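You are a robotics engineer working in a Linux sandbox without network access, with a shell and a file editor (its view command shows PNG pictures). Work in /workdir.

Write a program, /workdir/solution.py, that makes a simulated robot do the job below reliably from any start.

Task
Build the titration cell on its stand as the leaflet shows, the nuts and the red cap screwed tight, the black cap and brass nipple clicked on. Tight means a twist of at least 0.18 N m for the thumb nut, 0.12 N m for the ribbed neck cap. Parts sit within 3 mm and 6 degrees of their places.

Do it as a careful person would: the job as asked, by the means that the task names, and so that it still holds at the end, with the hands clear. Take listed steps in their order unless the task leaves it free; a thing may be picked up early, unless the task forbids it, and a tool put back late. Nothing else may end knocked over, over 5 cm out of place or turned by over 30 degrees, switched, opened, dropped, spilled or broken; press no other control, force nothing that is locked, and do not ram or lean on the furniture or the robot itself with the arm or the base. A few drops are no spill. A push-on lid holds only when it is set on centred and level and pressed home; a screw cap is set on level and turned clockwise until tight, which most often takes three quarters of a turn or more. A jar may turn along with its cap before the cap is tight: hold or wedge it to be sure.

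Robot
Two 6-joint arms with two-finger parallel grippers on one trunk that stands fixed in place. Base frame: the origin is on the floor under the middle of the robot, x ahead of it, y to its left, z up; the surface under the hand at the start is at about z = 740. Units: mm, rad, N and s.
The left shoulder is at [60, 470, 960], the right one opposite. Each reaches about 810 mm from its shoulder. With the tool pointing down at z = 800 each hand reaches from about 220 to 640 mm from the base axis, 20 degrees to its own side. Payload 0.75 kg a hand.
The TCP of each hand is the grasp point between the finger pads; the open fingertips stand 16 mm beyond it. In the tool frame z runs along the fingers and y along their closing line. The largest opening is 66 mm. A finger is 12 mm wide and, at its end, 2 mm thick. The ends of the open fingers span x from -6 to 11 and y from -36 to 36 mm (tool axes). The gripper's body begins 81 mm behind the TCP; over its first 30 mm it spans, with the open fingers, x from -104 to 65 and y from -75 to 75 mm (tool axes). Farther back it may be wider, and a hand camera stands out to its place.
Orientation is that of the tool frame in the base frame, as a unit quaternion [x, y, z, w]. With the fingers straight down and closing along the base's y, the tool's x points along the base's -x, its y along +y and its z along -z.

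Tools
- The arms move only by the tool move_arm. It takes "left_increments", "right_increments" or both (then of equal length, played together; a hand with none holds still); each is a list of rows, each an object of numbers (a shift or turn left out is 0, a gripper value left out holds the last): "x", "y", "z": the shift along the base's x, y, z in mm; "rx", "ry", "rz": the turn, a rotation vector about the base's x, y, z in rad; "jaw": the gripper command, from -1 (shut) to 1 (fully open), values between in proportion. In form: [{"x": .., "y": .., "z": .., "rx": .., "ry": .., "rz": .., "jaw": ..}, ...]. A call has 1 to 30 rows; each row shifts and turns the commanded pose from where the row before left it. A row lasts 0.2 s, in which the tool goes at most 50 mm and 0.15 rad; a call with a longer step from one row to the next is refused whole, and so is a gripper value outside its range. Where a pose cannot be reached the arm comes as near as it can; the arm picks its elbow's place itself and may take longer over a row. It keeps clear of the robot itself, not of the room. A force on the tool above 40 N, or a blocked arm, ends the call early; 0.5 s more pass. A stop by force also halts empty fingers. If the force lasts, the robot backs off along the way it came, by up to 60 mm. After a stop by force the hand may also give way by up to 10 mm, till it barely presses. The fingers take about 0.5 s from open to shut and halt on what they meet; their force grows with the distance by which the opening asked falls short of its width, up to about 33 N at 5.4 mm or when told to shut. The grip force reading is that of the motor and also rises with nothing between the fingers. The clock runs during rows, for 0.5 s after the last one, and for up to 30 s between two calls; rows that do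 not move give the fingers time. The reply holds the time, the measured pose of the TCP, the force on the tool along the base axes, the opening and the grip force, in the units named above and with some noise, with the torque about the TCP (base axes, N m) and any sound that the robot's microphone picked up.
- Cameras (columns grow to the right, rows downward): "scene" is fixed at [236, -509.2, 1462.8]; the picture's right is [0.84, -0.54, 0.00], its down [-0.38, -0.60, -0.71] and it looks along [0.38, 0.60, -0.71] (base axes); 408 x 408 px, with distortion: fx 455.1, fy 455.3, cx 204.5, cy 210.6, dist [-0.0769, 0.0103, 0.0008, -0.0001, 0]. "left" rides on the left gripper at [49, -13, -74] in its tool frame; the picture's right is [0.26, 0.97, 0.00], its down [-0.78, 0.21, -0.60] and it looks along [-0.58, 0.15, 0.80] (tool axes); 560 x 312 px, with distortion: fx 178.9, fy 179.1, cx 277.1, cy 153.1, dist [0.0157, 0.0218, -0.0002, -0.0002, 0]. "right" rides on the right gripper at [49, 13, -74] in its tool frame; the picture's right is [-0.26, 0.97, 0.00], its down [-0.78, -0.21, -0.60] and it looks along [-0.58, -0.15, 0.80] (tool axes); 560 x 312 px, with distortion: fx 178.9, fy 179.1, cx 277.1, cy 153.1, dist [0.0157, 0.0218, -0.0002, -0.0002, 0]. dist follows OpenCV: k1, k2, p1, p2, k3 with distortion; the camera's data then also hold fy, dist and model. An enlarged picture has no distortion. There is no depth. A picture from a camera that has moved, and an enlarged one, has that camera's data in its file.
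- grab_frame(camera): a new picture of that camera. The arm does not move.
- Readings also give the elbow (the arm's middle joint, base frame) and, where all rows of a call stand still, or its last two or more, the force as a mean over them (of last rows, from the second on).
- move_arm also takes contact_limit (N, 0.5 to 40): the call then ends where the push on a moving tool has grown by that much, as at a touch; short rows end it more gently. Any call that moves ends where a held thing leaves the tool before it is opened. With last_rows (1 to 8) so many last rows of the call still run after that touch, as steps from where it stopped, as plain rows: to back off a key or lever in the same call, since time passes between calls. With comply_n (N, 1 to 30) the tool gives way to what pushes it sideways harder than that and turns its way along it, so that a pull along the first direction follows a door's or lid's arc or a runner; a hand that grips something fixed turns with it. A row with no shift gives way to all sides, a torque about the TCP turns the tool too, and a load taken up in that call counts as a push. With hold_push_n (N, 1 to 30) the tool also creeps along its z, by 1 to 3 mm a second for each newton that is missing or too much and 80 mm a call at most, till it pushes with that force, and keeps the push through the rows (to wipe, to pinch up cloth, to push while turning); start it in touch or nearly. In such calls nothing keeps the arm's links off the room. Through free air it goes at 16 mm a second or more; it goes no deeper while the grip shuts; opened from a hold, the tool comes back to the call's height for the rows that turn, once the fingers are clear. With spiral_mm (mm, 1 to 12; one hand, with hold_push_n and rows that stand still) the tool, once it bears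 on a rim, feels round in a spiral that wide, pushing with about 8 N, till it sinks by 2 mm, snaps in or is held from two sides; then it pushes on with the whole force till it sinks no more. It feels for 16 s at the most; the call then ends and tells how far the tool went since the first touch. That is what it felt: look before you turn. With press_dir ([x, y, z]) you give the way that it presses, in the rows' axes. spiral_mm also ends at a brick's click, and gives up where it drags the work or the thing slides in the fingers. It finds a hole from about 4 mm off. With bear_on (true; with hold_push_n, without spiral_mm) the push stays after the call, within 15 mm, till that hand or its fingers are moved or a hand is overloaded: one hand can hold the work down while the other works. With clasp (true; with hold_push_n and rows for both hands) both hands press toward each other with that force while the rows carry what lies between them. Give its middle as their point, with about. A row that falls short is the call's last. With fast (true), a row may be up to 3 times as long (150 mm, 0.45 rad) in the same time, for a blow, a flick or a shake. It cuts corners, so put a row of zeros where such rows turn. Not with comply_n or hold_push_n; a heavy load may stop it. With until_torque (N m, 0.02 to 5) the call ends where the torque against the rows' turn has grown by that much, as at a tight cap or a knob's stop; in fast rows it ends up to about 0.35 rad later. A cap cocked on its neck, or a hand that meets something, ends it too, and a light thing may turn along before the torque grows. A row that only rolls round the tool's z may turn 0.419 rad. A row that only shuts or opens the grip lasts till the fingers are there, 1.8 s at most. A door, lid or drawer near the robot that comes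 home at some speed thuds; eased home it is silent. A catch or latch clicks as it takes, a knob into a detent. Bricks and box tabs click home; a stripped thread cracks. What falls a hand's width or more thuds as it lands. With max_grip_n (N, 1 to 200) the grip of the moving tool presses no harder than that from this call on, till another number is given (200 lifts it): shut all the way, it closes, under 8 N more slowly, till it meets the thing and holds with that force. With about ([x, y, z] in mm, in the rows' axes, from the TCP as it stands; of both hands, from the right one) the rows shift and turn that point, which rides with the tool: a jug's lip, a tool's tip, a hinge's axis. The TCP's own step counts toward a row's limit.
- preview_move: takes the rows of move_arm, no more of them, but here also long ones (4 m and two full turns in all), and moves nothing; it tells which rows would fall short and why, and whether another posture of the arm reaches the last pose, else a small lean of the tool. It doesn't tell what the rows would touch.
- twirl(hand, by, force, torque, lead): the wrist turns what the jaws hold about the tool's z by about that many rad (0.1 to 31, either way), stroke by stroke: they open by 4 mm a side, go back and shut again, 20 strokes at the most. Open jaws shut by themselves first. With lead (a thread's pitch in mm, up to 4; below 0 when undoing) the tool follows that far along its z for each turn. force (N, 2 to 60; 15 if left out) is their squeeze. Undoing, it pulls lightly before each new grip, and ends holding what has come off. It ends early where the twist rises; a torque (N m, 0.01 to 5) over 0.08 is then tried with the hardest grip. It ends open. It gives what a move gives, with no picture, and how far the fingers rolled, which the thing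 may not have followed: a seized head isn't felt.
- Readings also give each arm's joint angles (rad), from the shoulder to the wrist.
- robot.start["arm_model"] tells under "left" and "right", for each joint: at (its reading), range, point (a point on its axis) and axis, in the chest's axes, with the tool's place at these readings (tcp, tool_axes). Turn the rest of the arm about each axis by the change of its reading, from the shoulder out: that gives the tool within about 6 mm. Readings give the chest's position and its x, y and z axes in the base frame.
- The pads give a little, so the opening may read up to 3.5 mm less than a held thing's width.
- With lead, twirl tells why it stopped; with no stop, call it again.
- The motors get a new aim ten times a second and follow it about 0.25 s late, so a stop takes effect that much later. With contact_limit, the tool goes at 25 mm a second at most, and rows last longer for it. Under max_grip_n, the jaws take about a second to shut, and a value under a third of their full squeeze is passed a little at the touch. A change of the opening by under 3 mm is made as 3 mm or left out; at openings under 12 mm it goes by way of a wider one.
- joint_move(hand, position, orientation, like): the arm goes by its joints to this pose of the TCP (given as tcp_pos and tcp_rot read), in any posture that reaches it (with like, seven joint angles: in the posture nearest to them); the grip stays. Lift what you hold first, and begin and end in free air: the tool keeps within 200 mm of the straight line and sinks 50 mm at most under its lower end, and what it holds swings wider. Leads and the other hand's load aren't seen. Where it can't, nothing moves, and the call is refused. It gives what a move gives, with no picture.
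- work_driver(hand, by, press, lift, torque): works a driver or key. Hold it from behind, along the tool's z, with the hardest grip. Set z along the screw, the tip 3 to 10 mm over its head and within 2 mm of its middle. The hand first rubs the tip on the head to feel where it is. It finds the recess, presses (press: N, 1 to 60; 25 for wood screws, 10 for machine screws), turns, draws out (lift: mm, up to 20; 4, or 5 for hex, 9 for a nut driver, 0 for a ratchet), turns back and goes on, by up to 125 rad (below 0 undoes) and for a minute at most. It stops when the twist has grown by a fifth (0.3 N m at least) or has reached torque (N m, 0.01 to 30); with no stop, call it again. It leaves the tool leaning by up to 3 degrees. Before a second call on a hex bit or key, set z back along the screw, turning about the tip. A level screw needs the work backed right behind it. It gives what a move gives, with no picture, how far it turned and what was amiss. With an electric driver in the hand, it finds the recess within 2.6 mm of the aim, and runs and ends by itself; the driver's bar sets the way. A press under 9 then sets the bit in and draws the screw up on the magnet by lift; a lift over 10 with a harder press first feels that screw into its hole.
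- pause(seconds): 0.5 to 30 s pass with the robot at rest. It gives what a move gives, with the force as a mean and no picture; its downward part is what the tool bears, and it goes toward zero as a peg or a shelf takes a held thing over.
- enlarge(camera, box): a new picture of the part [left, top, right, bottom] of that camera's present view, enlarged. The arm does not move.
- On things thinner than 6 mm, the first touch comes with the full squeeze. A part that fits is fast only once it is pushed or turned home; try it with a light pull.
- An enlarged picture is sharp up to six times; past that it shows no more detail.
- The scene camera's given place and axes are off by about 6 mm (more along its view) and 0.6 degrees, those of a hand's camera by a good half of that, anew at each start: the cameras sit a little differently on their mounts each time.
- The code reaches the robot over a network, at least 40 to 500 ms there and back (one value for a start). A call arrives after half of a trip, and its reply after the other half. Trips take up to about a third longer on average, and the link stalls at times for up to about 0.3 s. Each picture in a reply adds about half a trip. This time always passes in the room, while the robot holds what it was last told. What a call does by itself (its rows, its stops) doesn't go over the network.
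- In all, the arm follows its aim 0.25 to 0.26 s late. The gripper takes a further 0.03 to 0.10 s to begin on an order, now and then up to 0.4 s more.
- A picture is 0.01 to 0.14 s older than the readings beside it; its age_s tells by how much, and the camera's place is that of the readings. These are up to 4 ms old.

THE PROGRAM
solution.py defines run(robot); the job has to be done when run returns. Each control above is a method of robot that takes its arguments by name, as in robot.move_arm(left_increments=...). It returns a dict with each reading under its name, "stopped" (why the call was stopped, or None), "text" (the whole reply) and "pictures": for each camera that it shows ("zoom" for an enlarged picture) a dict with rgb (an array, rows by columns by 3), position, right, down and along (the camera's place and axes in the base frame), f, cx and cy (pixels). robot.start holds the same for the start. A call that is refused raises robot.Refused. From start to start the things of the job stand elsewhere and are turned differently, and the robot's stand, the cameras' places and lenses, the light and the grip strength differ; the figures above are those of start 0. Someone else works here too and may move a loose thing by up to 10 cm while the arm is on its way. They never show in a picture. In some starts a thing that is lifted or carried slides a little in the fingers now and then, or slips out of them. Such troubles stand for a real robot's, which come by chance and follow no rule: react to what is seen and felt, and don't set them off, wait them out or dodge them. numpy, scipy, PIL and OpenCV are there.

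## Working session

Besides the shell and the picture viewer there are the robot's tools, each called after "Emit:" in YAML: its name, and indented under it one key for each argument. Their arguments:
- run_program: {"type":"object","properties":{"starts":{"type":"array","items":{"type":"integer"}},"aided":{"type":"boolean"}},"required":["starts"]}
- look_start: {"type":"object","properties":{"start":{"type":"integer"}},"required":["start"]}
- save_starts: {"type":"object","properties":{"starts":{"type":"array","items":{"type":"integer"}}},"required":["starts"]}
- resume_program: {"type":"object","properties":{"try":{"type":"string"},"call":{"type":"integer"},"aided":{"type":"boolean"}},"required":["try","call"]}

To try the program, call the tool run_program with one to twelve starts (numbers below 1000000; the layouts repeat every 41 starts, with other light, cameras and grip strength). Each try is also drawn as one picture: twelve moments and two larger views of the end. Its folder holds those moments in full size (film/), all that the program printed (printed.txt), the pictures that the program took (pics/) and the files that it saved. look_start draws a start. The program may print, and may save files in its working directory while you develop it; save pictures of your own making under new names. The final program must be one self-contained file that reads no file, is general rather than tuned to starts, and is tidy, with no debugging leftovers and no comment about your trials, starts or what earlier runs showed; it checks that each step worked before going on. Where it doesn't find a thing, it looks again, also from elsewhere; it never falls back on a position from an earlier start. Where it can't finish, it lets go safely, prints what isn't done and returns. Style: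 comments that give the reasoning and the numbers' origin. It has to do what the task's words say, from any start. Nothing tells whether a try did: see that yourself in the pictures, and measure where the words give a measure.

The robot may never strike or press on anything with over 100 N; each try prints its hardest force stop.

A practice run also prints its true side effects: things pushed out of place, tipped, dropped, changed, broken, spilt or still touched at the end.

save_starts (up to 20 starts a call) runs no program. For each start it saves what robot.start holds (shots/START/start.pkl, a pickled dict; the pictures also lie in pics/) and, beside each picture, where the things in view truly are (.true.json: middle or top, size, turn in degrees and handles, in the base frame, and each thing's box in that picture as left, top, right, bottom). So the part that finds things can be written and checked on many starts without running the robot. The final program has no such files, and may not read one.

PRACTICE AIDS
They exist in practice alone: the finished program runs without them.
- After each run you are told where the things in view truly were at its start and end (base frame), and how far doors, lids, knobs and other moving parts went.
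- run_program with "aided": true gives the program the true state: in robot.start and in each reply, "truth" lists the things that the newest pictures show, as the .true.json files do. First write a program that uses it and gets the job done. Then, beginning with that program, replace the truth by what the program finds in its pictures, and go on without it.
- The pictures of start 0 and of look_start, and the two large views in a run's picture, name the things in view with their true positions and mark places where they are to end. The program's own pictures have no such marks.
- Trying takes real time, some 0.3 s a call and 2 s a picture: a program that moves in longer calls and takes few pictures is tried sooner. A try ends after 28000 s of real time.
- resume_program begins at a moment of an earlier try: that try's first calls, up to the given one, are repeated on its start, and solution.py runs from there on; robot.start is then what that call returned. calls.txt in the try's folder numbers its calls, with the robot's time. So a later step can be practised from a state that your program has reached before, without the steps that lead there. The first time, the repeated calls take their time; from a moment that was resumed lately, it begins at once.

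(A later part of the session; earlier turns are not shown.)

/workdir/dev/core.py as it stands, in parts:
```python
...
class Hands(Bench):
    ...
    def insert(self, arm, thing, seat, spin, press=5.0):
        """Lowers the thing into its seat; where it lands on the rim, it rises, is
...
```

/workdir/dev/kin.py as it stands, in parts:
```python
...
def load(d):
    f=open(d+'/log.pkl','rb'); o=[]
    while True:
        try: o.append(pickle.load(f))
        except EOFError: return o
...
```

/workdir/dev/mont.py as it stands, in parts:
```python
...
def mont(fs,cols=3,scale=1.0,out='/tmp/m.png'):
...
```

```bash
cd /workdir; cat src/50_vision.py src/60_bench.py
```

```text
# ----------------------------------------------------------------------------
# Seeing: the outlines of known solids are laid on the edges of a picture.
# ----------------------------------------------------------------------------

# An edge counts by half where the colour changes by this much to a pixel,
# which is about three times the cameras' grain after smoothing.
EDGE = 4.0


class Camera(Frame):
    def __init__(self, robot, belief, name, arm=None):
        picture = robot.start["pictures"][name]
        p, R = self.given(picture)
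        # The spreads are the task's figures for how the mounts differ.
        spread = [6, 6, 8, 0.01, 0.01, 0.01]
        if arm:
            p0, R0, _, _ = arm.chain(arm.q)
            p, R, spread = (p - p0) @ R0, R0.T @ R, [3, 3, 3, 0.006, 0.006, 0.006]
        super().__init__(belief, arm, p, R, spread)
        self.robot, self.name, self.mount = robot, name, (p, R)
        self.lens = picture["f"], np.array([picture["cx"], picture["cy"]]), picture["dist"][:2]
        self.size = np.array(picture["rgb"].shape[1::-1])

    @staticmethod
    def given(picture):
        axes = np.array([picture["right"], picture["down"], picture["along"]]).T
        return np.array(picture["position"], float), Rotation.from_matrix(axes).as_matrix()

    def pixels(self, P, pose=None):
        """Where points lie in the whole, distorted picture."""
        (p, R), (f, centre, (k1, k2)) = pose or self.pose(), self.lens
        X = (P - p) @ R
        x = np.clip(X[..., :2] / np.maximum(X[..., 2:], 1), -3, 3)
        rr = np.minimum((x * x).sum(-1, keepdims=True), 3)
        return f * x * (1 + k1 * rr + k2 * rr * rr) + centre

    def shoot(self, P=None, margin=0.0):
        """A view enlarged round the points and a margin (mm), or else the whole."""
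        low, high = np.zeros(2), self.size.astype(float)
        if P is not None:
            u = np.clip(self.pixels(P), 0, self.size)
            extra = margin * self.lens[0] / norm(P.mean(0) - self.pose()[0])
            # Beyond six times a picture shows no more.
            half = self.size * np.clip(((np.ptp(u, axis=0) + 2 * extra) / self.size).max(), 1 / 6, 1) / 2
            middle = np.clip((u.min(0) + u.max(0)) / 2, half, self.size - half)
            low, high = np.maximum(middle - half, 0), np.minimum(middle + half, self.size)
        picture = self.robot.enlarge(camera=self.name, box=[*low.tolist(), *high.tolist()])["pictures"]["zoom"]
        if self.parent:
            # The arm may have crept since it was read; the picture tells by how much.
            p, R = self.given(picture)
            R = R @ self.mount[1].T
            self.parent.q = self.parent.sharpened(self.parent.q, p - R @ self.mount[0], R)
        return View(self, picture)


class View:
    """An undistorted picture."""

    def __init__(self, camera, picture):
        self.camera, self.f = camera, picture["f"]
        self.centre = np.array([picture["cx"], picture["cy"]])
        self.image = cv2.GaussianBlur(picture["rgb"].astype(np.float32), (0, 0), 0.8)
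        self.size = np.array(self.image.shape[1::-1])
        self.readings = camera.parent and (camera.parent.q, camera.parent.gap)
        self.maps = None
        self.refresh()

    def refresh(self):
        self.eye, self.axes = self.camera.pose()

    def project(self, P):
        X = (P - self.eye) @ self.axes
        return self.f * X[..., :2] / np.maximum(X[..., 2:], 1e-3) + self.centre

    def inside(self, u, margin=3):
        return ((u > margin) & (u < self.size - 1 - margin)).all(-1)

    def across(self, P, T):
        """The direction, in the picture, across edges with these tangents."""
        return unit(self.project(P + 0.05 * T) - self.project(P))[..., ::-1] * [1, -1]

    def rates(self, P, n, about):
        """How a shift, and a turn round `about`, move the points along n (px)."""
        X = (P - self.eye) @ self.axes
        g = (np.c_[n, -(n * X[:, :2]).sum(1) / X[:, 2]] * self.f / X[:, 2:]) @ self.axes.T
        return np.c_[g, np.cross(P - about, g)]

    def outline(self, body, blockers, margin=3):
        """Those edge points of a body that the camera can see, 6 px apart."""
        P, T, N = body.edges(self.eye, max(6 * norm(body.middle - self.eye) / self.f, 0.8))
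        seen = np.flatnonzero(self.inside(self.project(P), margin))
        # Tested a hair off the surface, and toward the eye where one solid meets another.
        test = P + 0.05 * N + 0.8 * unit(self.eye - P)
        for blocker in [body] + blockers:
            seen = seen[~blocker.hides(self.eye, test[seen])]
        return P[seen], T[seen]

    def peaks(self, u, n, reach):
        """Offsets and strengths (0 to 1) of the edges crossed by short lines along n."""
        s = np.arange(-reach - 2, reach + 3, dtype=np.float32)
        profile = 0
        for k in (-2.5, 0, 2.5):
            at = ((u + k * n[:, ::-1] * [1, -1])[:, None] + s[:, None] * n[:, None]).astype(np.float32)
            profile = profile + cv2.remap(self.image, at[..., 0], at[..., 1], cv2.INTER_LINEAR,
                                          borderMode=cv2.BORDER_REPLICATE)
        slope = norm(profile[:, 2:] - profile[:, :-2]) / 6
        a, b, c = slope[:, :-2], slope[:, 1:-1], slope[:, 2:]
        top = (b >= a) & (b > c) & (b > 0.3 * EDGE)
        offsets = s[2:-2] + np.where(top, 0.5 * (a - c) / np.minimum(a - 2 * b + c, -1e-6), 0)
        return offsets, np.where(top, b * b / (b * b + EDGE ** 2), 0)

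    def edge_maps(self):
        """At half size, for each of 12 directions: how much an edge stands out there."""
        if self.maps is None:
            small = cv2.resize(self.image, None, fx=0.5, fy=0.5, interpolation=cv2.INTER_AREA)
            gx, gy = (cv2.Sobel(small, cv2.CV_32F, *d) / 16 for d in ((1, 0), (0, 1)))
            xx, xy, yy = (gx * gx).sum(2), (gx * gy).sum(2), (gy * gy).sum(2)
            total, maps = xx + yy + 1e-6, []
            for angle in np.arange(12) * np.pi / 6:
                along = np.clip(((xx - yy) * np.cos(angle) + 2 * xy * np.sin(angle)) / total, 0, 1)
                m = (along ** 3 * total / (total + EDGE ** 2)).astype(np.float32)
                m = cv2.GaussianBlur(cv2.dilate(m, np.ones((2, 2))), (0, 0), 1.0)
                maps.append(m - 0.7 * cv2.blur(m, (15, 15)))
            self.maps = np.array(maps)
        return self.maps

    def shifts(self, P, T, reach, count):
        """The best few shifts (px) of an outline, each with its score."""
        maps, half, skip = self.edge_maps(), int(reach / 2) + 1, max(1, len(P) // 250)
        P, T = P[::skip], T[::skip]
        directions = np.round(bearing(self.across(P, T).T) / np.pi * 12).astype(int) % 12
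        score = np.zeros((2 * half + 1, 2 * half + 1), np.float32)
        for (x, y), d in zip(np.round((self.project(P) - 0.5) / 2).astype(int) - half, directions):
            x0, y0 = max(x, 0), max(y, 0)
            part = maps[d, y0:max(y + 2 * half + 1, 0), x0:max(x + 2 * half + 1, 0)]
            score[y0 - y:y0 - y + part.shape[0], x0 - x:x0 - x + part.shape[1]] += part
        best = []
        for _ in range(count):
            y, x = np.unravel_index(score.argmax(), score.shape)
            best.append((score[y, x] / len(P), 2.0 * np.array([x - half, y - half])))
            score[max(y - 3, 0):y + 4, max(x - 3, 0):x + 4] = -np.inf
        return best


class Fit:
    """Moves things, as far as what is known allows, onto the edges of one view."""

    def __init__(self, view, things, blockers):
        view.refresh()
        self.view, self.things, self.blockers = view, things, blockers
        self.bodies = [thing.body() for thing in things]
        self.A = np.vstack([thing.jacobian(body.middle) - view.camera.jacobian(body.middle)
                            for thing, body in zip(things, self.bodies)])
        # The models are a little off too: by 0.06 mm, and 0.2 % in size, hence in depth.
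        self.prior = self.A @ things[0].belief.cov @ self.A.T
        for i, body in enumerate(self.bodies):
            ray = 0.002 * (body.middle - view.eye)
            self.prior[6 * i:6 * i + 6, 6 * i:6 * i + 6] += (
                np.diag([0.06] * 3 + [0.1 / body.size] * 3) ** 2 + np.pad(np.outer(ray, ray), (0, 3)))
        self.twist, self.information, self.support, self.count = None, None, None, None

    def outlines(self, twist, margin=3):
        bodies = [b.moved(x, b.middle) for b, x in zip(self.bodies, twist.reshape(-1, 6))]
        return [self.view.outline(b, [o for o in bodies if o is not b] + self.blockers, margin)
                for b in bodies]

    def starts(self, count):
        """First guesses: where a search finds the first thing and those that go with it."""
        view, middle, size = self.view, self.bodies[0].middle, len(self.prior)
        together = [i for i, thing in enumerate(self.things) if thing.rides_on(self.things[0])]
        outlines = self.outlines(np.zeros(size), -100)
        P, T = (np.vstack(a) for a in zip(*[outlines[i] for i in together]))
        if len(P) < 8:
            return [np.zeros(size)]
        # What is uncertain splits into shifts of the outline, which are searched
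        # all at once, and changes of its shape, which are tried one by one.
        G = np.pad(view.rates(np.array([P.mean(0)] * 2), np.eye(2), middle), ((0, 0), (0, size - 6)))
        spread = G @ self.prior @ G.T
        gain = np.linalg.solve(spread, G @ self.prior).T
        reach = 3 * np.sqrt(np.linalg.eigvalsh(spread)[1])
        values, vectors = np.linalg.eigh(self.prior - gain @ G @ self.prior)
        root = vectors * np.sqrt(np.maximum(values, 0))
        _, change, modes = np.linalg.svd(view.rates(P, view.across(P, T), middle) @ root[:6] / len(P) ** 0.5, False)
        levels = [np.linspace(-1, 1, 2 * n + 1) * 2.4 * n / (n + 0.5) for n in np.minimum(
            (change[:3] / 2.2).astype(int), (5, 2, 1))]
        found = []
        for level in itertools.product(*levels):
            twist = root @ modes[:3].T @ level
            if norm(level) < 2.7:
                outlines = self.outlines(twist, -reach / 2)
                P, T = (np.vstack(a) for a in zip(*[outlines[i] for i in together]))
                for score, shift in view.shifts(P, T, reach + 2, count) if len(P) > 7 else ():
                    found.append((score, twist + gain @ shift))
        found.sort(key=lambda f: -f[0])
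        return [twist for _, twist in found[:count]] or [np.zeros(size)]

    def refine(self, twist, blurs):
        """Each point is drawn to the edges near it, `near` shrinking from round to round."""
        view, stiffness, size = self.view, np.linalg.inv(self.prior), len(self.prior)
        for blur in blurs:
            outlines = self.outlines(twist)
            owner = np.concatenate([np.full(len(P), i) for i, (P, _) in enumerate(outlines)])
            count = np.bincount(owner, minlength=len(outlines))
            if len(owner) < 8:
                return twist, np.zeros((size, size)), 0.0 * count, count
            P, T = (np.vstack(a) for a in zip(*outlines))
            n, J, step = view.across(P, T), np.zeros((len(P), size)), np.zeros(size)
            offsets, strengths = view.peaks(view.project(P), n, int(3 * blur) + 2)
            for i, body in enumerate(self.bodies):
                mine = owner == i
                J[mine, 6 * i:6 * i + 6] = view.rates(P[mine], n[mine], body.middle + twist[6 * i:6 * i + 3])
            for _ in range(6):
                pull = strengths * np.exp(-0.5 * ((offsets - (J @ step)[:, None]) / blur) ** 2)
                total = pull.sum(1)
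                weight = total / (total + 0.25)
                # Neighbouring points err together, so each counts for a quarter.
                weighted = J.T * weight / (4 * blur ** 2)
                information = weighted @ J
                step = np.linalg.solve(information + stiffness,
                                       weighted @ ((pull * offsets).sum(1) / (total + 1e-9)) - stiffness @ twist)
            twist = twist + step
        return twist, information, np.bincount(owner, weight, len(count)) / np.maximum(count, 1), count

    def run(self, count=3):
        def merit(result):
            twist, _, support, points = result
            return support @ points / (points.sum() + 10) - 0.002 * twist @ np.linalg.solve(self.prior, twist)

        self.twist, self.information, self.support, self.count = max(
            (self.refine(twist, (5, 2.5, 1.4, 0.9)) for twist in self.starts(count)), key=merit)
        return self

    def accept(self):
        self.things[0].belief.update(self.A, self.prior, self.twist, self.information)
        self.view.refresh()


# ----------------------------------------------------------------------------
# The bench: what stands where, how a hand gets somewhere, where to look from.
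# ----------------------------------------------------------------------------

def compose(a, b):
    return a[0] + a[1] @ b[0], a[1] @ b[1]


def inverse(a):
    return -a[0] @ a[1], a[1].T


def raised(pose, height):
    return pose[0] + height * EZ, pose[1]


class Room:
    """What one hand, and what it carries, has to keep clear of."""
    # The robot keeps its arms apart by their readings, which may be this far off.
    ARMS_APART = 25

    def __init__(self, bench, arm, skip=(), also=(), alone=False):
        self.arm = arm
        things = [t for t in bench.things if t not in skip]
        self.standing = [t.body() for t in things if not t.rides_on(arm)]
        self.other = [] if alone else arm.other.bodies() + list(also)
        self.cargo = [t.kind.skin @ t.R.T + t.p for t in things if t.parent is arm]

    def left(self, q, gap=None, far=25.0):
        """The clearance at these joint readings, if it is under `far`."""
        arm, aside = self.arm, EY * (self.arm.gap if gap is None else gap) / 2
        p, R = arm.pose(q)
        P = np.vstack([FINGER_SKIN + aside, FINGER_SKIN * [1, -1, 1] - aside, PALM_SKIN, *self.cargo]) @ R.T + p
        forearm = np.linspace(*arm.chain(arm.bent(q))[3][2:4], 8)
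        far = min(far, P[:, 2].min() - TABLE, P[:, 0].min() - 150)
        for bodies, extra in ((self.standing, 0), (self.other, self.ARMS_APART)):
            for body in bodies:
                if norm(body.middle - p) < body.size + 280:
                    far = body.clearance(P, far + extra) - extra
                if body.corners[:, 2].max() > forearm[:, 2].min() - 100:
                    far = body.clearance(forearm, far + extra + LINK.radius) - extra - LINK.radius
        return far


def strain(q):
    """How awkward a posture is, counted like mm of clearance: a nearly straight
    elbow, and a nearly straight wrist, whose two rolls then race each other."""
    return 12 * max(0, 0.65 - (q[2] - CROOK)) + 15 * max(0, 0.35 - abs(q[4])) + 0.5 * abs(q[3])


class Bench:
    def __init__(self, robot):
        self.robot, self.belief, self.things = robot, Belief(), []
        self.left, self.right = self.arms = [Arm(robot, self.belief, side) for side in ("left", "right")]
        self.left.other, self.right.other = self.right, self.left
        self.scene = Camera(robot, self.belief, "scene")
        for arm in self.arms:
            arm.camera = Camera(robot, self.belief, arm.side, arm)
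            arm.anchor()

    def add(self, name, kind, parent, p, R, spread):
        thing = Thing(self.belief, name, kind)
        thing.put(parent, p, R, spread)
        self.things.append(thing)
        return thing

    # --- moving ---

    def rest(self, arm):
        """High up at its own side, clear of the other arm's work."""
        return arm.solve(np.array([330, -arm.sign * 330, 1020.0]), tool(arm.sign * 0.5, 0.2))

    def shaft(self, arm, room, q):
        """Ways straight up from a posture, by rising height, that are no tighter than it."""
        ways, start, least = [[q]], arm.pose(q), min(room.left(q) - 2.5, 12)
        for height in (30, 60, 100, 150, 210):
            last = arm.pose(ways[-1][-1])
            # Where the arm is too short to rise straight, the hand draws back as it rises.
            for back in (0, 20, 50):
                goal = last[0] + back * unit(arm.shoulder - last[0]) * [1, 1, 0]
                leg = arm.line(last, (np.r_[goal[:2], start[0][2] + height], start[1]), 12)
                if leg and min(room.left(s) for s in leg) > least:
                    ways.append(ways[-1] + leg)
                    break
            else:
                break
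        return ways

    def go(self, arm, goal, jaw=None):
        """Up as far as need be, across with 18 mm to spare, and down to the goal."""
        room, best = Room(self, arm), (2.0, None)
        gap = max(arm.gap, jaw or 0)

        def routes():
            yield [arm.q], [], [goal]
            ups, downs = self.shaft(arm, room, arm.q), self.shaft(arm, room, goal)
            pairs = sorted(itertools.product(ups, downs), key=lambda pair: len(pair[0]) + len(pair[1]))
            yield from ((up, [], down) for up, down in pairs[1:])
            yield from ((up, [self.rest(arm)], down) for up, down in pairs)

        for up, via, down in routes():
            stops, spare = [up[-1], *via, down[-1]], 18.0
            across = [q for a, b in zip(stops, stops[1:]) for q in arm.joint_path(a, b, 25)]
            for q in [up[-1], *across[::-1]]:
                spare = room.left(q, gap, spare)
                if spare <= best[0]:
                    break
            else:
                best = spare, (up, across, down)
                if spare >= 18:
                    break
        if best[1] is None:
            raise Trouble("the %s arm has no free way" % arm.side)
        up, across, down = best[1]
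        if len(up) > 1:
            arm.follow(up[1:], learn=0)
        arm.follow(arm.eased(across), jaw=jaw)
        if len(down) > 1:
            arm.follow(arm.eased(down[-2::-1]))

    def park(self, arm):
        if abs(arm.q - self.rest(arm)).max() > 0.1:
            self.go(arm, self.rest(arm))

    # --- looking ---

    def blockers(self, camera, skip=()):
        found = [t.body() for t in self.things if t not in skip]
        for arm in self.arms:
            found += arm.bodies()[:2 if arm is camera.parent else None]
        return found

    def vantage(self, arm, target, bodies, radius, unlike=(), also=(), near=190):
        """Goes where its camera sees most of the bodies within `radius` of the
        target, from a side unlike the given sight lines. False if nowhere."""
        room, camera, options = Room(self, arm, also=also), arm.camera, []
        jaw = None if room.cargo else OPENING
        blockers = [b for b in room.standing + room.other[:5] if norm(b.middle - target) < b.size + 250]
        # The target lies above the middle of the picture, clear of the fingers.
        sight = camera.R @ unit([0, -0.45, 1])
        for swung, tilt, distance in itertools.product(
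                (0, -0.35, 0.35, -0.7, 0.7), (0.2, 0.45, 0.7, 0.9, 1.1), (near, near + 45, near + 100)):
            R = tool(bearing(target - arm.shoulder) + swung, tilt)
            q = arm.solve(target - R @ (camera.p + sight * distance), R)
            if q is not None:
                novelty = min([norm(np.cross(R @ sight, unit(line))) for line in unlike] + [0.9])
                worth = novelty * np.sin(1.2 * tilt + 0.6) * (near / distance) ** 0.5 - 0.02 * strain(q)
                options.append((worth - 0.03 * abs(q - arm.q).max(), q, target - R @ sight * distance))
        best, best_q = 0.0, None
        for worth, q, eye in sorted(options, key=lambda option: -option[0]):
            if worth > best and room.left(q, jaw) >= 22:
                share = 1.0
                for body in bodies:
                    P, _, N = body.edges(eye, 2 + radius / 10)
                    P = (P + 0.05 * N + 0.8 * unit(eye - P))[norm(P - target) < radius]
                    P = P[~body.hides(eye, P)]
                    count = len(P)
                    for blocker in blockers:
                        P = P[~blocker.hides(eye, P)]
                    share *= (len(P) + 1) / (count + 1)
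                if worth * share > best:
                    best, best_q = worth * share, q
        if best_q is not None:
            self.go(arm, best_q, jaw)
        return best_q is not None

    def fit(self, view, *things):
        """Lays the things on the view. True, and learnt from, if the first is there."""
        fit = Fit(view, things, self.blockers(view.camera, things)).run()
        good = fit.count[0] >= 12 and fit.support[0] > 0.4
        if good:
            fit.accept()
        return good
```

```bash
cd /workdir; cat src/80_skills.py src/82_fasten.py; cat dev/aid.py dev/harness.py dev/build.py dev/offl.py; cat solution.py
```

```text
# ----------------------------------------------------------------------------
# Handling: taking a part, and setting it into its seat.
# ----------------------------------------------------------------------------

class Seat:
    """Where a part belongs on another, and how far above that it comes free."""

    def __init__(self, base, at, entry):
        self.base, self.at, self.entry = base, np.array(at, float), entry

    def pose(self, spin=0.0):
        return self.base.point(*self.at), rz(bearing(self.base.pose()[1][:, 0]) + spin)


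class Hands(Bench):
    TILTS = np.array([0, 10, 20, 28, 35, 42, 50, 57]) * DEG
    SWINGS = np.array([0, 12, -12, 25, -25, 40, -40, 55, -55, 75, -75]) * DEG

    def ease(self, room, pose, gap, rise):
        """How good a place for the hand is: clearance up to 6 mm, less strain."""
        arm = room.arm
        low, high = arm.solve(*pose), arm.solve(*raised(pose, rise))
        if low is None or high is None:
            return -np.inf
        spare = room.left(low, gap, 6.0)
        return (spare if spare > 1 else 10 * spare - 9) - max(strain(low), strain(high))

    def grasps(self, arm, thing, grip, tilt, rise):
        """Ways to take a thing at this tilt: their ease, and the hand in the thing's axes."""
        room, pose = Room(self, arm, skip=[] if thing.kind.keyed else [thing], alone=True), thing.pose()
        ahead = bearing(thing.point(*grip.at, 0) - arm.shoulder) - bearing(pose[1][:, 0])
        return [(self.ease(room, compose(pose, hand), grip.width + 10, rise) - 0.5 * abs(wrap(azimuth - ahead)), hand)
                for azimuth in (ahead + self.SWINGS if grip.along is None else [grip.along])
                for hand in grip.poses(azimuth, tilt)]

    def setting(self, arm, thing, seat, hand):
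        """The best turn of a thing in its seat for a hand that holds it so, and its ease."""
        room, pose = Room(self, arm, skip=[thing], alone=True), seat.pose()
        ahead = bearing(pose[0] - arm.shoulder) - bearing(pose[1] @ hand[1][:, 1]) + np.pi / 2
        return max((self.ease(room, compose(seat.pose(ahead + swung), hand), thing.kind.grip.width + 8,
                              seat.entry + 25) - 0.5 * abs(swung), ahead + swung)
                   for swung in ([wrap(-ahead)] if thing.kind.keyed else self.SWINGS))

    def plan(self, thing, seat, arms, tilts):
        """The arm and the grasp that suit both the taking and the setting best."""
        options = []
        for arm, tilt in itertools.product(arms, tilts):
            grasps = sorted(self.grasps(arm, thing, thing.kind.grip, tilt, 30 - thing.kind.foot), key=lambda g: -g[0])
            for ease, hand in grasps[:None if thing.kind.keyed else 1 + (thing.kind.grip.wall > 0)]:
                if ease > -20:
                    options.append((ease + self.setting(arm, thing, seat, hand)[0] - 2 * tilt, arm, hand))
        ease, arm, hand = max(options, key=lambda option: option[0], default=(-np.inf, None, None))
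        self.log("plan", thing.name, ease, arm and arm.side, hand and lean(-hand[1]) / DEG)
        if ease < -30:
            raise Trouble("no hand can bring the %s to its place" % thing.name)
        return arm, hand

    def steer(self, arm, goal, step=4.0, learn=0.6):
        path = arm.line(arm.pose(), goal, step)
        if path is None:
            raise Trouble("the %s hand cannot reach its goal" % arm.side)
        arm.follow(path, learn)
        return arm.pose()[0] - goal[0]

    def sink(self, arm, goal, heights, within):
        """Steps down through these heights over the goal. A joint that turns back
        crosses its friction and misses by some mm, so a hand that is not within
        so many mm sideways rises and comes down anew."""
        for _ in range(4):
            for height in heights:
                miss = self.steer(arm, raised(goal, height), 6)
                self.log("   sink %.1f" % height, miss, arm.force)
            if norm(miss[:2]) < within:
                break
            within, heights = 1.2 * within, heights[-1] + np.array([14, 7, 3, 0])

    def see(self, camera, thing, *others):
        return self.fit(camera.shoot(thing.body().corners, 10), thing, *others)

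    def grasp(self, arm, thing, grip, hand):
        """Brings the fingers down round the thing and shuts them. False if it wasn't there."""
        rise = min(max(thing.kind.top - grip.band[0] + 25, 40), 60)
        while rise > 25 and arm.solve(*raised(compose(thing.pose(), hand), rise)) is None:
            rise -= 8
        self.go(arm, arm.solve(*raised(compose(thing.pose(), hand), rise)), jaw=grip.width + 10)
        thing.loosen([2, 2, 0, 0, 0, 0.02 * thing.kind.keyed])
        if not self.see(arm.camera, thing):
            return False
        self.steer(arm, raised(compose(thing.pose(), hand), 20), 8)
        if not self.see(arm.camera, thing):
            return False
        goal = compose(thing.pose(), hand)
        self.sink(arm, goal, (12, 7, 3), 2.5)
        for _ in range(3):
            if arm.pose()[0][2] > goal[0][2] + 0.8:
                self.steer(arm, goal)
        arm.jaw(0)
        self.log("grasped", thing.name, arm.gap, grip.width, arm.pose()[0] - goal[0], arm.force)
        return grip.width - 4.5 < arm.gap < grip.width + 3

    def take(self, arm, thing, hand):
        if not self.grasp(arm, thing, thing.kind.grip, hand):
            raise Trouble("missed the " + thing.name)
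        thing.hand_to(arm, [1, 0.3, 1, 0.015, 0.03, 0.015])
        # The pads have drawn it to the middle between them.
        held = thing.p + thing.R @ [*thing.kind.grip.at, thing.kind.grip.band[0] + 4]
        thing.p[1] -= held[1] - np.sign(held[1]) * thing.kind.grip.wall
        self.steer(arm, raised(arm.pose(), 28 - thing.kind.foot), 6, learn=0.3)
        self.log("lifted", arm.gap, arm.force)

    def hand_for(self, thing, seat, spin, height):
        """The hand's pose that has the held thing so high over its seat."""
        return compose(raised(seat.pose(spin), height), inverse((thing.p, thing.R)))

    def measure(self, arm, thing, seat, spread):
        """Fits the seat's parts and the held thing in both hands' cameras."""
        chain = [seat.base]
        while chain[-1].parent is not None:
            chain.append(chain[-1].parent)
        chain[-1].loosen([0.4, 0.4, 0, 0, 0, 0.004])
        thing.loosen(spread)
        around = np.array([thing.point(0, 0, thing.kind.foot - 8), thing.point(0, 0, min(thing.kind.top, 20))])
        seen = False
        for camera in (arm.other.camera, arm.camera):
            view = camera.shoot(around, thing.kind.radius + 20)
            self.fit(view, *chain)
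            seen |= self.fit(view, thing)
        return seen

    def line_up(self, arm, thing, seat):
        """Holds the thing just over its seat, measured from two sides. Returns its turn."""
        spin = self.setting(arm, thing, seat, inverse((thing.p, thing.R)))[1]
        self.park(arm.other)
        self.go(arm, arm.solve(*self.hand_for(thing, seat, spin, seat.entry + 16)))
        mouth = seat.pose()[0] + (seat.entry + thing.kind.foot + 8) * EZ
        seated = arm.bodies(arm.solve(*self.hand_for(thing, seat, spin, 0)))
        self.vantage(arm.other, mouth, [thing.body(), seat.base.body()], thing.kind.radius + 22,
                     [mouth - arm.camera.pose()[0]], seated)
        self.measure(arm, thing, seat, [2.5, 0.1, 3.5, 0.005, 0.03, 0.005])
        return spin

    def lower(self, arm, thing, seat, spin, aside, press):
        """Feels its way down. Returns how high over its seat the thing stays."""
        def goal(height):
            p, R = self.hand_for(thing, seat, spin, height)
            return p + aside, R

        self.sink(arm, goal(seat.entry), (10, 6.5, 3.5), 2.0)
        free, height = arm.force[2], seat.entry + 3.5
        above = thing.pose()[0][2] - seat.pose()[0][2]
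        while True:
            careful = above > seat.entry - 6 or above < 7
            height = min(height, above) - 2.0 if careful else max(above - 16, 4)
            miss = self.steer(arm, goal(height), learn=0)
            above = thing.pose()[0][2] - seat.pose()[0][2]
            self.log("   lower %.1f %.1f" % (height, above), miss, arm.force)
            limit = 4.0 if above > seat.entry - 2.5 else press
            if arm.force[2] - free > limit or height < above - 2 - limit or above < -4:
                return above

    def insert(self, arm, thing, seat, spin, press=5.0):
        """Lowers the thing into its seat; where it lands on the rim, it rises, is
        measured anew and is tried a little to another side."""
        for attempt in range(10):
            # Each try is a golden angle on, and farther out, as seeds lie in a sunflower.
            aside = rz(2.4 * attempt)[:, 0] * 0.6 * max(attempt - 1, 0) ** 0.5
            above = self.lower(arm, thing, seat, spin, aside, press)
            if above < seat.entry - 2.5:
                return above
            self.steer(arm, self.hand_for(thing, seat, spin, seat.entry + 13), learn=0.3)
            self.measure(arm, thing, seat, [0.5, 0.1, 1, 0.02, 0.02, 0.005])
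        raise Trouble("the %s does not go into its place" % thing.name)

    def release(self, arm, thing, seat, spin):
        arm.jaw(thing.kind.grip.width + 8)
        thing.put(seat.base, seat.at, rz(spin), [0.5, 0.5, 0.5, 0.01, 0.01, 0.01])
        self.steer(arm, raised(arm.pose(), min(thing.kind.top - thing.kind.grip.band[0] + 20, 40)), 5, learn=0.3)


# ----------------------------------------------------------------------------
# Fastening: screwing tight and pressing home.
# ----------------------------------------------------------------------------

class Fitter(Hands):
    STROKE = 2.7      # the last joint turns to 3.05 rad either way

    def upright(self, arm, thing, seat):
        """Readings for a hand that stands on the seat's axis, at the start of a
        stroke, with its tips 7.5 mm over the seat: clear of it, and on the
        part both before and after its way down the thread."""
        p = seat.pose()[0] + (7.5 + 16) * EZ
        q = arm.solve(p, tool(bearing(p - arm.shoulder), 0))
        return None if q is None else np.r_[q[:5], -arm.sign * self.STROKE]

    def twist(self, arm, torque):
        """Turns on in small steps. True once two readings, whose noise is 0.03 N m,
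        show the torque; False if the stroke runs out first."""
        readings = [0.0]
        while arm.sign * arm.aim[5] < self.STROKE + 0.15:
            readings.append(arm.roll(arm.sign * arm.aim[5] + 0.06, 0.1)[arm.side + "_torque"][2])
            self.log("   twist", readings[-1], arm.force, arm.gap)
            if np.mean(readings[-2:]) >= torque:
                return True
        return False

    def screw(self, thing, seat, torque):
        """Turns a part that sits on the start of its thread until it is tight."""
        ways = [(arm, self.upright(arm, thing, seat)) for arm in self.arms]
        ways = [(strain(q), arm, q) for arm, q in ways if q is not None]
        if not ways:
            raise Trouble("no hand can stand over the " + thing.name)
        _, arm, q = min(ways, key=lambda way: way[0])
        wide = thing.kind.grip.width + 9
        self.park(arm.other)
        self.go(arm, arm.solve(*raised(arm.pose(q), 36)), jaw=wide)
        thing.loosen([0.5, 0.5, 1, 0, 0, 0])
        self.see(arm.camera, thing, seat.base)
        goal = arm.pose(self.upright(arm, thing, seat))
        self.sink(arm, goal, (18, 10, 4, 0), 1.5)
        arm.relax()
        for stroke in range(12):
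            above = thing.pose()[0][2] - seat.pose()[0][2]
            self.log("stroke", stroke, above, arm.pose()[0] - goal[0], arm.force)
            arm.jaw(0)
            # A stop comes 0.35 s late, so the last two turns go slowly.
            snug = arm.roll(self.STROKE, 0.4 if above > 2.5 else 0.13, until_torque=0.1)["stopped"]
            tight = snug and self.twist(arm, torque)
            self.log("  turned", arm.gap, arm.sign * arm.q[5], snug, tight)
            arm.jaw(wide)
            if not tight:
                arm.roll(-self.STROKE, 0.4)
            thing.loosen([0, 0, 1.5, 0, 0, 0])
            self.see(arm.camera, thing)
            if tight:
                break
        self.steer(arm, raised(arm.pose(), 35), 6, learn=0.3)
        return thing.pose()[0][2] - seat.pose()[0][2]
from harness import *
TRAYP={'sleeve0':(SLEEVE,-82.5,-27.5),'sleeve1':(SLEEVE,-27.5,-27.5),'sleeve2':(SLEEVE,27.5,-27.5),'septum':(SEPTUM,82.5,-27.5),'spacer0':(SPACER,-82.5,27.5),'spacer1':(SPACER,-27.5,27.5),'bar':(STIR_BAR,27.5,27.5),'stopper':(STOPPER,82.5,27.5)}
class Rig(Dev,Fitter):
    def setup(s,loose={}):
        T=truth(s.robot); s.t=t={}
        def put(name,kind,c,yaw,sd=1.5): t[name]=s.add(name,kind,None,[c[0],c[1],TABLE-kind.foot],rz(yaw),[sd,sd,.05,0,0,.01*kind.keyed])
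        for name,kind in (('stand',STAND),('cup',CUP),('gasket',GASKET),('head',HEAD)):
            d=T['cell '+name][0]; put(name,kind,d['centre'],d['yaw']*DEG,.4 if name=='stand' else 1.5)
        a,b=np.array(T['septum plug'][0]['centre']),np.array(T['vent stopper'][0]['centre']); yaw=T['septum plug'][0]['yaw']*DEG
        put('tray',TRAY,(a+b)/2-rz(yaw)@[82.5,0,0],yaw)
        for n,(k,x,y) in TRAYP.items(): t[n]=s.add(n,k,t['tray'],[x,y,4-k.foot],np.eye(3),[.5,.5,.2,.015,.015,0])
        a,b=np.array(T['gas inlet'][0]['centre']),np.array(T['indicator electrode'][0]['centre']); put('rack',RACK,(a+b)/2,bearing(b-a))
        for n,k,x in (('gas',GAS_INLET,-75),('gen',GENERATOR,-25),('bead',BEAD_TUBE,25),('ind',INDICATOR,75)): t[n]=s.add(n,k,t['rack'],[x,0,89.7],np.eye(3),[.6,.6,.2,.01,.01,0])
        for n,(k,c) in loose.items(): put(n,k,c,0)
        S=t['stand']; 
        def gov(a,P,tilt,dist,daz,roll):
            c=a.camera; R=tool(bearing(P-a.shoulder)+daz,tilt,roll); p=P-R@(c.p+c.R@unit([0,-.45,1])*dist); q=a.solve(p,R)
            if q is not None and p[2]>930: s.go(a,q); return c.shoot(np.array([P]),95)
        a=s.right; a.follow(a.joint_path(a.q,s.rest(a)))
        for a in s.arms:
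            for tilt,daz,roll in ((.1,0,0),(.7,-.4,.5),(.6,.4,-.6),(.3,.3,1.2),(.4,-.3,-1.2),(.75,0,0)):
                v=gov(a,S.point(0,0,60),tilt,290,daz,roll)
                if v: s.fit(v,S)
            s.park(a)
LOOSE0={'nut0':(NUT,(523.6,317)),'nut1':(NUT,(617,226)),'red':(RED_CAP,(584.1,382.3)),'black':(BLACK_CAP,(569.5,295.3)),'nipple':(NIPPLE,(571.4,236.8))}
def drag(g,S,target):
    L=g.left
    opts=[(e-2*tilt,h) for tilt in g.TILTS for e,h in g.grasps(L,S,STAND.grip,tilt,50)]
    e,hand=max(opts,key=lambda o:o[0]); g.log('ring',e,hand[0],lean(-hand[1])/DEG)
    if g.grasp(L,S,STAND.grip,hand):
        p,R=S.pose(); goal=compose((np.array([*target,740.]),R),hand); extra=np.zeros(3)
        for k in range(2):
            m=g.steer(L,(goal[0]+extra,goal[1]),8,learn=0)+extra; g.log('drag',m,L.force); extra-=m*[.8,.8,0]
        g.steer(L,L.pose(),8,learn=0)
        L.jaw(17); S.p=L.pose()[0]-R@hand[0]; S.p[2]=740; S.loosen([5,5,0,0,0,.1]); g.steer(L,raised(L.pose(),50),8)
        g.vantage(L,S.point(0,0,50),[S.body()],100,near=260); g.see(L.camera,S); g.log('stand',S.p,bearing(S.R[:,0])/DEG)
    g.park(L); g.save('moved')
def place(g,n,seat,tilts=None,arms=None,press=5):
    t=g.t; arm,hand=g.plan(t[n],seat,arms or g.arms,g.TILTS if tilts is None else tilts); g.park(arm.other); g.take(arm,t[n],hand)
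    spin=g.line_up(arm,t[n],seat); g.save(n+'_over'); g.log('lowered',g.insert(arm,t[n],seat,spin,press)); g.release(arm,t[n],seat,spin)
    t[n].loosen([1,1,2,.04,.04,0]); g.see(arm.other.camera,t[n]); g.see(arm.camera,t[n]); g.log('SEATED',n,t[n].p-seat.at,lean(t[n].R)/DEG)
    g.park(arm.other); g.save(n)

def resume(run,name,robot):
    import glob,re
    d=glob.glob('/workdir/runs/%s_*'%run)[0]; n=int(re.findall(r'SAVED %s call (\d+)'%name,open(d+'/log.txt').read())[0])
    g=restore(d+'/state_%s.pkl'%name,robot,n)
    kinds={'stand':STAND,'cup':CUP,'gasket':GASKET,'head':HEAD,'tray':TRAY,'rack':RACK,'gas':GAS_INLET,'gen':GENERATOR,'bead':BEAD_TUBE,'ind':INDICATOR}
    kinds.update({k:v[0] for k,v in list(TRAYP.items())+list(LOOSE0.items())})
    for k,t in g.t.items(): t.kind=kinds[k]
    return g
import sys,pickle,os,time
sys.path.insert(0,'/workdir/dev')
import core
from core import *
from kin import Log,truth
np.set_printoptions(precision=1,suppress=True,linewidth=200)
def fmt(a): return '%.2f'%a if isinstance(a,(float,np.floating)) else str(a)
def overlay(view,fit,label):
    sc=1.25; im=cv2.resize(view.image.clip(0,255).astype(np.uint8),None,fx=sc,fy=sc,interpolation=cv2.INTER_CUBIC)
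    for (P,T),col in zip(fit.outlines(fit.twist),[(255,0,255)]+[(0,255,0)]*30):
        for u in view.project(P): cv2.circle(im,tuple(np.round(((u+.5)*sc-.5)*16).astype(int)),12,col,-1,cv2.LINE_AA,4)
    cv2.putText(im,label,(3,im.shape[0]-6),0,.5,(255,255,0),1,cv2.LINE_AA); return im
class Dev:
    nfit=0
    def log(s,*a):
        with open('log.txt','a') as f: print('%d'%s.robot.n,*map(fmt,a),file=f)
    def save(s,name):
        r=s.robot; objs=[s,s.scene,*s.arms,*[a.camera for a in s.arms]]
        for o in objs: o.robot=None
        pickle.dump(s,open('state_%s.pkl'%name,'wb'))
        for o in objs: o.robot=r
        s.log('SAVED',name,'call',r.n)
def restore(path,robot,n=0):
    s=pickle.load(open(path,'rb')); r=Log(robot); r.n=n
    for o in [s,s.scene,*s.arms,*[a.camera for a in s.arms]]: o.robot=r
    for a in s.arms:
        if a.side+'_tcp_pos' in robot.start: a.note(robot.start)
    return s
_run=Fit.run
def run(f,*a,**k):
    t=time.time(); _run(f,*a,**k); r=f.view.camera.robot; Dev.nfit+=1; os.makedirs('fits',exist_ok=True)
    label='%d.%d %s %s %s %s'%(r.n,Dev.nfit,f.view.camera.name,f.things[0].name,' '.join('%.2f'%x for x in f.support[:4]),f.count[:4])
    cv2.imwrite('fits/%04d_%03d.jpg'%(r.n,Dev.nfit),overlay(f.view,f,label)[...,::-1])
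    with open('log.txt','a') as o: print(label,'d',f.twist[:3],f.twist[3:6]/DEG,'%.2fs'%(time.time()-t),file=o)
    return f
Fit.run=run

_call=Arm.call
def call(a,name,**k):
    r=_call(a,name,**k)
    if a.aim is not None and not r['stopped']:
        with open('loads.txt','a') as f: print(a.sign,*a.aim.round(5),*a.q.round(5),*r[a.side+'_ft_force'],*r[a.side+'_torque'],file=f)
    for l in r['text'].split('\n'):
        if not l.startswith(('left_','right_','chest','time_s','left joints','right joints')):
            with open('log.txt','a') as f: print(a.robot.n,'TEXT',l,file=f)
    return r
Arm.call=call
import glob,sys
def text(upto='99'):
    return ''.join(open(f).read() for f in sorted(glob.glob('/workdir/src/*.py')) if f.split('/')[-1][:2]<=upto)
if __name__=='__main__':
    open('/workdir/dev/core.py','w').write(text())
    if len(sys.argv)>1: open('/workdir/solution.py','w').write(text())
import sys,os; sys.path.insert(0,'/workdir/dev'); os.makedirs('/tmp/w',exist_ok=True); os.chdir('/tmp/w')
import build; open('/workdir/dev/core.py','w').write(build.text())
from aid import *
class Dummy:
    start={'pictures':{}}; Refused=Exception
import sys; sys.path.insert(0,'/workdir/dev')
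from aid import *
def click(g,n,grip):
    e,arm,hand=max(((e-8*tilt,arm,h) for arm in g.arms for tilt in g.TILTS[:4] for e,h in g.grasps(arm,n,grip,tilt,35)),key=lambda o:o[0])
    g.log('push',arm.side,e,lean(-hand[1])/DEG); g.park(arm.other)
    g.go(arm,arm.solve(*raised(compose(n.pose(),hand),30)),jaw=16); n.loosen([.5,.5,0,0,0,0]); g.see(arm.camera,n); goal=compose(n.pose(),hand)
    g.sink(arm,goal,(16,10,6,2.5),1.2); arm.jaw(0); g.log('gap',arm.gap)
    g.steer(arm,goal,learn=0); q=arm.solve(*goal)
    for F in range(2,50,4):
        r=arm.bear(q,F); g.log('bear',F,arm.pose()[0]-goal[0],rotvec(arm.pose()[1]@goal[1].T)/DEG,arm.force,arm.gap)
        if 'snap' in r['text'] or arm.force[2]>33 or r['stopped']: break
    arm.relax(); arm.jaw(16); g.steer(arm,raised(arm.pose(),30),6)
    n.loosen([1,1,2,.04,.04,0]); g.see(arm.camera,n); g.log('SEATED',n.p,lean(n.R)/DEG)
def run(robot):
    g=resume('033','nipple',robot); t=g.t
    click(g,t['nipple'],Grip((12.7,25),5.8))
    place(g,'black',Seat(t['ind'],(0,0,23.8),8),press=3)
    click(g,t['black'],Grip((17,21),6))
```

View /workdir/start0/pics/000_scene.png

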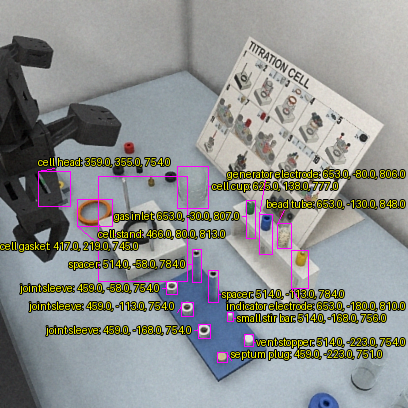

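```bash
cd /workdir; ls shots shots/0 shots/0/pics; cat dev/kin.py | sed -n 1,125p | grep -n "class Log" -A32; cat dev/mont.py dev/fits.py; ls runs
```

```text
shots:
0
1
10
11
12
13
14
15
16
17
18
19
2
3
4
5
6
7
8
9

shots/0:
pics
start.pkl

shots/0/pics:
000_left.json
000_left.png
000_left.true.json
000_right.json
000_right.png
000_right.true.json
000_scene.json
000_scene.png
000_scene.true.json
38:class Log:
39-    def __init__(s,robot):
40-        s.r=robot; s.start=robot.start; s.Refused=robot.Refused; s.n=0; s.f=open('log.pkl','wb'); s.note={}
41-        s.dump('start',{},robot.start)
42-    def dump(s,name,k,r):
43-        d={a:b for a,b in r.items() if a not in('pictures',)}
44-        d['pictures']={c:{a:b for a,b in p.items() if a!='rgb'} for c,p in r.get('pictures',{}).items()}
45-        pickle.dump((s.n,name,k,d,dict(s.note)),s.f); s.f.flush()
46-    def __getattr__(s,name):
47-        def f(**k):
48-            s.n+=1
49-            r=getattr(s.r,name)(**k); s.dump(name,k,r); return r
50-        return f
51-def load(d):
52-    f=open(d+'/log.pkl','rb'); o=[]
53-    while True:
54-        try: o.append(pickle.load(f))
55-        except EOFError: return o
56-class Arm(Kin):
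57-    def __init__(s,robot,side):
58-        super().__init__(side,robot.start); s.r=robot; s.qc=s.q0.copy(); s.last=robot.start
59-    def rows(s,qs):
60-        out=[]; p0,R0=s.fk(s.qc)
61-        for q in qs:
62-            p,R=s.fk(q); d=p-p0; w=Rot.from_matrix(R@R0.T).as_rotvec()
63-            out.append(dict(zip(('x','y','z','rx','ry','rz'),map(float,np.r_[d,w])))); p0,R0=p,R
64-        s.qc=np.array(qs[-1]); return out
65-    def play(s,qs,jaw=None,**k):
66-        for i in range(0,len(qs),30):
67-            rows=s.rows(qs[i:i+30])
68-            if jaw is not None: rows[0]['jaw']=jaw
69-            s.r.note[s.side+'_qc']=s.qc.copy()
70-            s.last=s.r.move_arm(**{s.side+'_increments':rows},**k)
import sys,glob
from PIL import Image, ImageDraw
def mont(fs,cols=3,scale=1.0,out='/tmp/m.png'):
    ims=[Image.open(f).convert('RGB') if isinstance(f,str) else Image.fromarray(f) for f in fs]
    w=int(max(i.width for i in ims)*scale); h=int(max(i.height for i in ims)*scale)
    W=Image.new('RGB',(w*cols,h*((len(ims)+cols-1)//cols)))
    for k,(i,f) in enumerate(zip(ims,fs)):
        i=i.resize((int(i.width*scale),int(i.height*scale)),Image.LANCZOS)
        if isinstance(f,str): ImageDraw.Draw(i).text((2,2),f.split('/')[-1][:-4],fill=(255,255,0))
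        W.paste(i,((k%cols)*w,(k//cols)*h))
    W.save(out)
if __name__=='__main__':
    d=sys.argv[1]
    if d=='last': d=sorted(glob.glob('/workdir/runs/*'))[-1]
    fs=sorted(glob.glob(d+'/pics/*.png'),key=lambda f:int(f.split('/')[-1].split('_')[0]))
    sel=sys.argv[2]
    if ':' in sel: a,b=map(int,sel.split(':')); fs=[f for f in fs if a<=int(f.split('/')[-1].split('_')[0])<=b]
    else: n=list(map(int,sel.split(','))); fs=[f for f in fs if int(f.split('/')[-1].split('_')[0]) in n]
    mont(fs,int(sys.argv[3]) if len(sys.argv)>3 else 3,float(sys.argv[4]) if len(sys.argv)>4 else 1)
import sys,glob
from mont import mont
d=sys.argv[1]
d=sorted(glob.glob('/workdir/runs/*'))[-1] if d=='last' else glob.glob('/workdir/runs/%s*'%d)[0]
fs=sorted(glob.glob(d+'/fits/*.jpg')); key=lambda f:int(f.split('/')[-1].split('_')[0])
sel=sys.argv[2]
if ':' in sel: a,b=map(int,sel.split(':')); fs=[f for f in fs if a<=key(f)<=b]
else: n=list(map(int,sel.split(','))); fs=[f for f in fs if key(f) in n]
import cv2
mont([cv2.imread(f)[...,::-1] for f in fs[:int(sys.argv[5]) if len(sys.argv)>5 else 16]],int(sys.argv[3]) if len(sys.argv)>3 else 3,float(sys.argv[4]) if len(sys.argv)>4 else .7)
002_start0
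003_start0
004_start0
004_start1
005_start1
006_start1
007_start1
008_start1
009_start0
010_start0
011_start0
012_start0
012_start1
012_start2
012_start3
013_start0
013_start2
014_start0
015_start0
016_start0
017_start0
018_start0
019_start0
020_start0
021_start0
022_start0
023_start0
024_start0
025_start0
026_start0
027_start0
028_start0
029_start0
030_start0
031_start0
032_start0
033_start0
034_start0
035_start0
```

```bash
cd /workdir; python3 - <<'E'
import sys; sys.path.insert(0,'dev')
from mont import mont
import pickle,numpy as np
ims=[pickle.load(open('shots/%d/start.pkl'%i,'rb'))['pictures']['scene']['rgb'] for i in range(20)]
mont(ims,5,0.9,'/tmp/m.png')
ims=[pickle.load(open('shots/%d/start.pkl'%i,'rb'))['pictures']['left']['rgb'] for i in range(20)]
mont(ims,4,0.8,'/tmp/m2.png')
E
```

```text
(no output)
```

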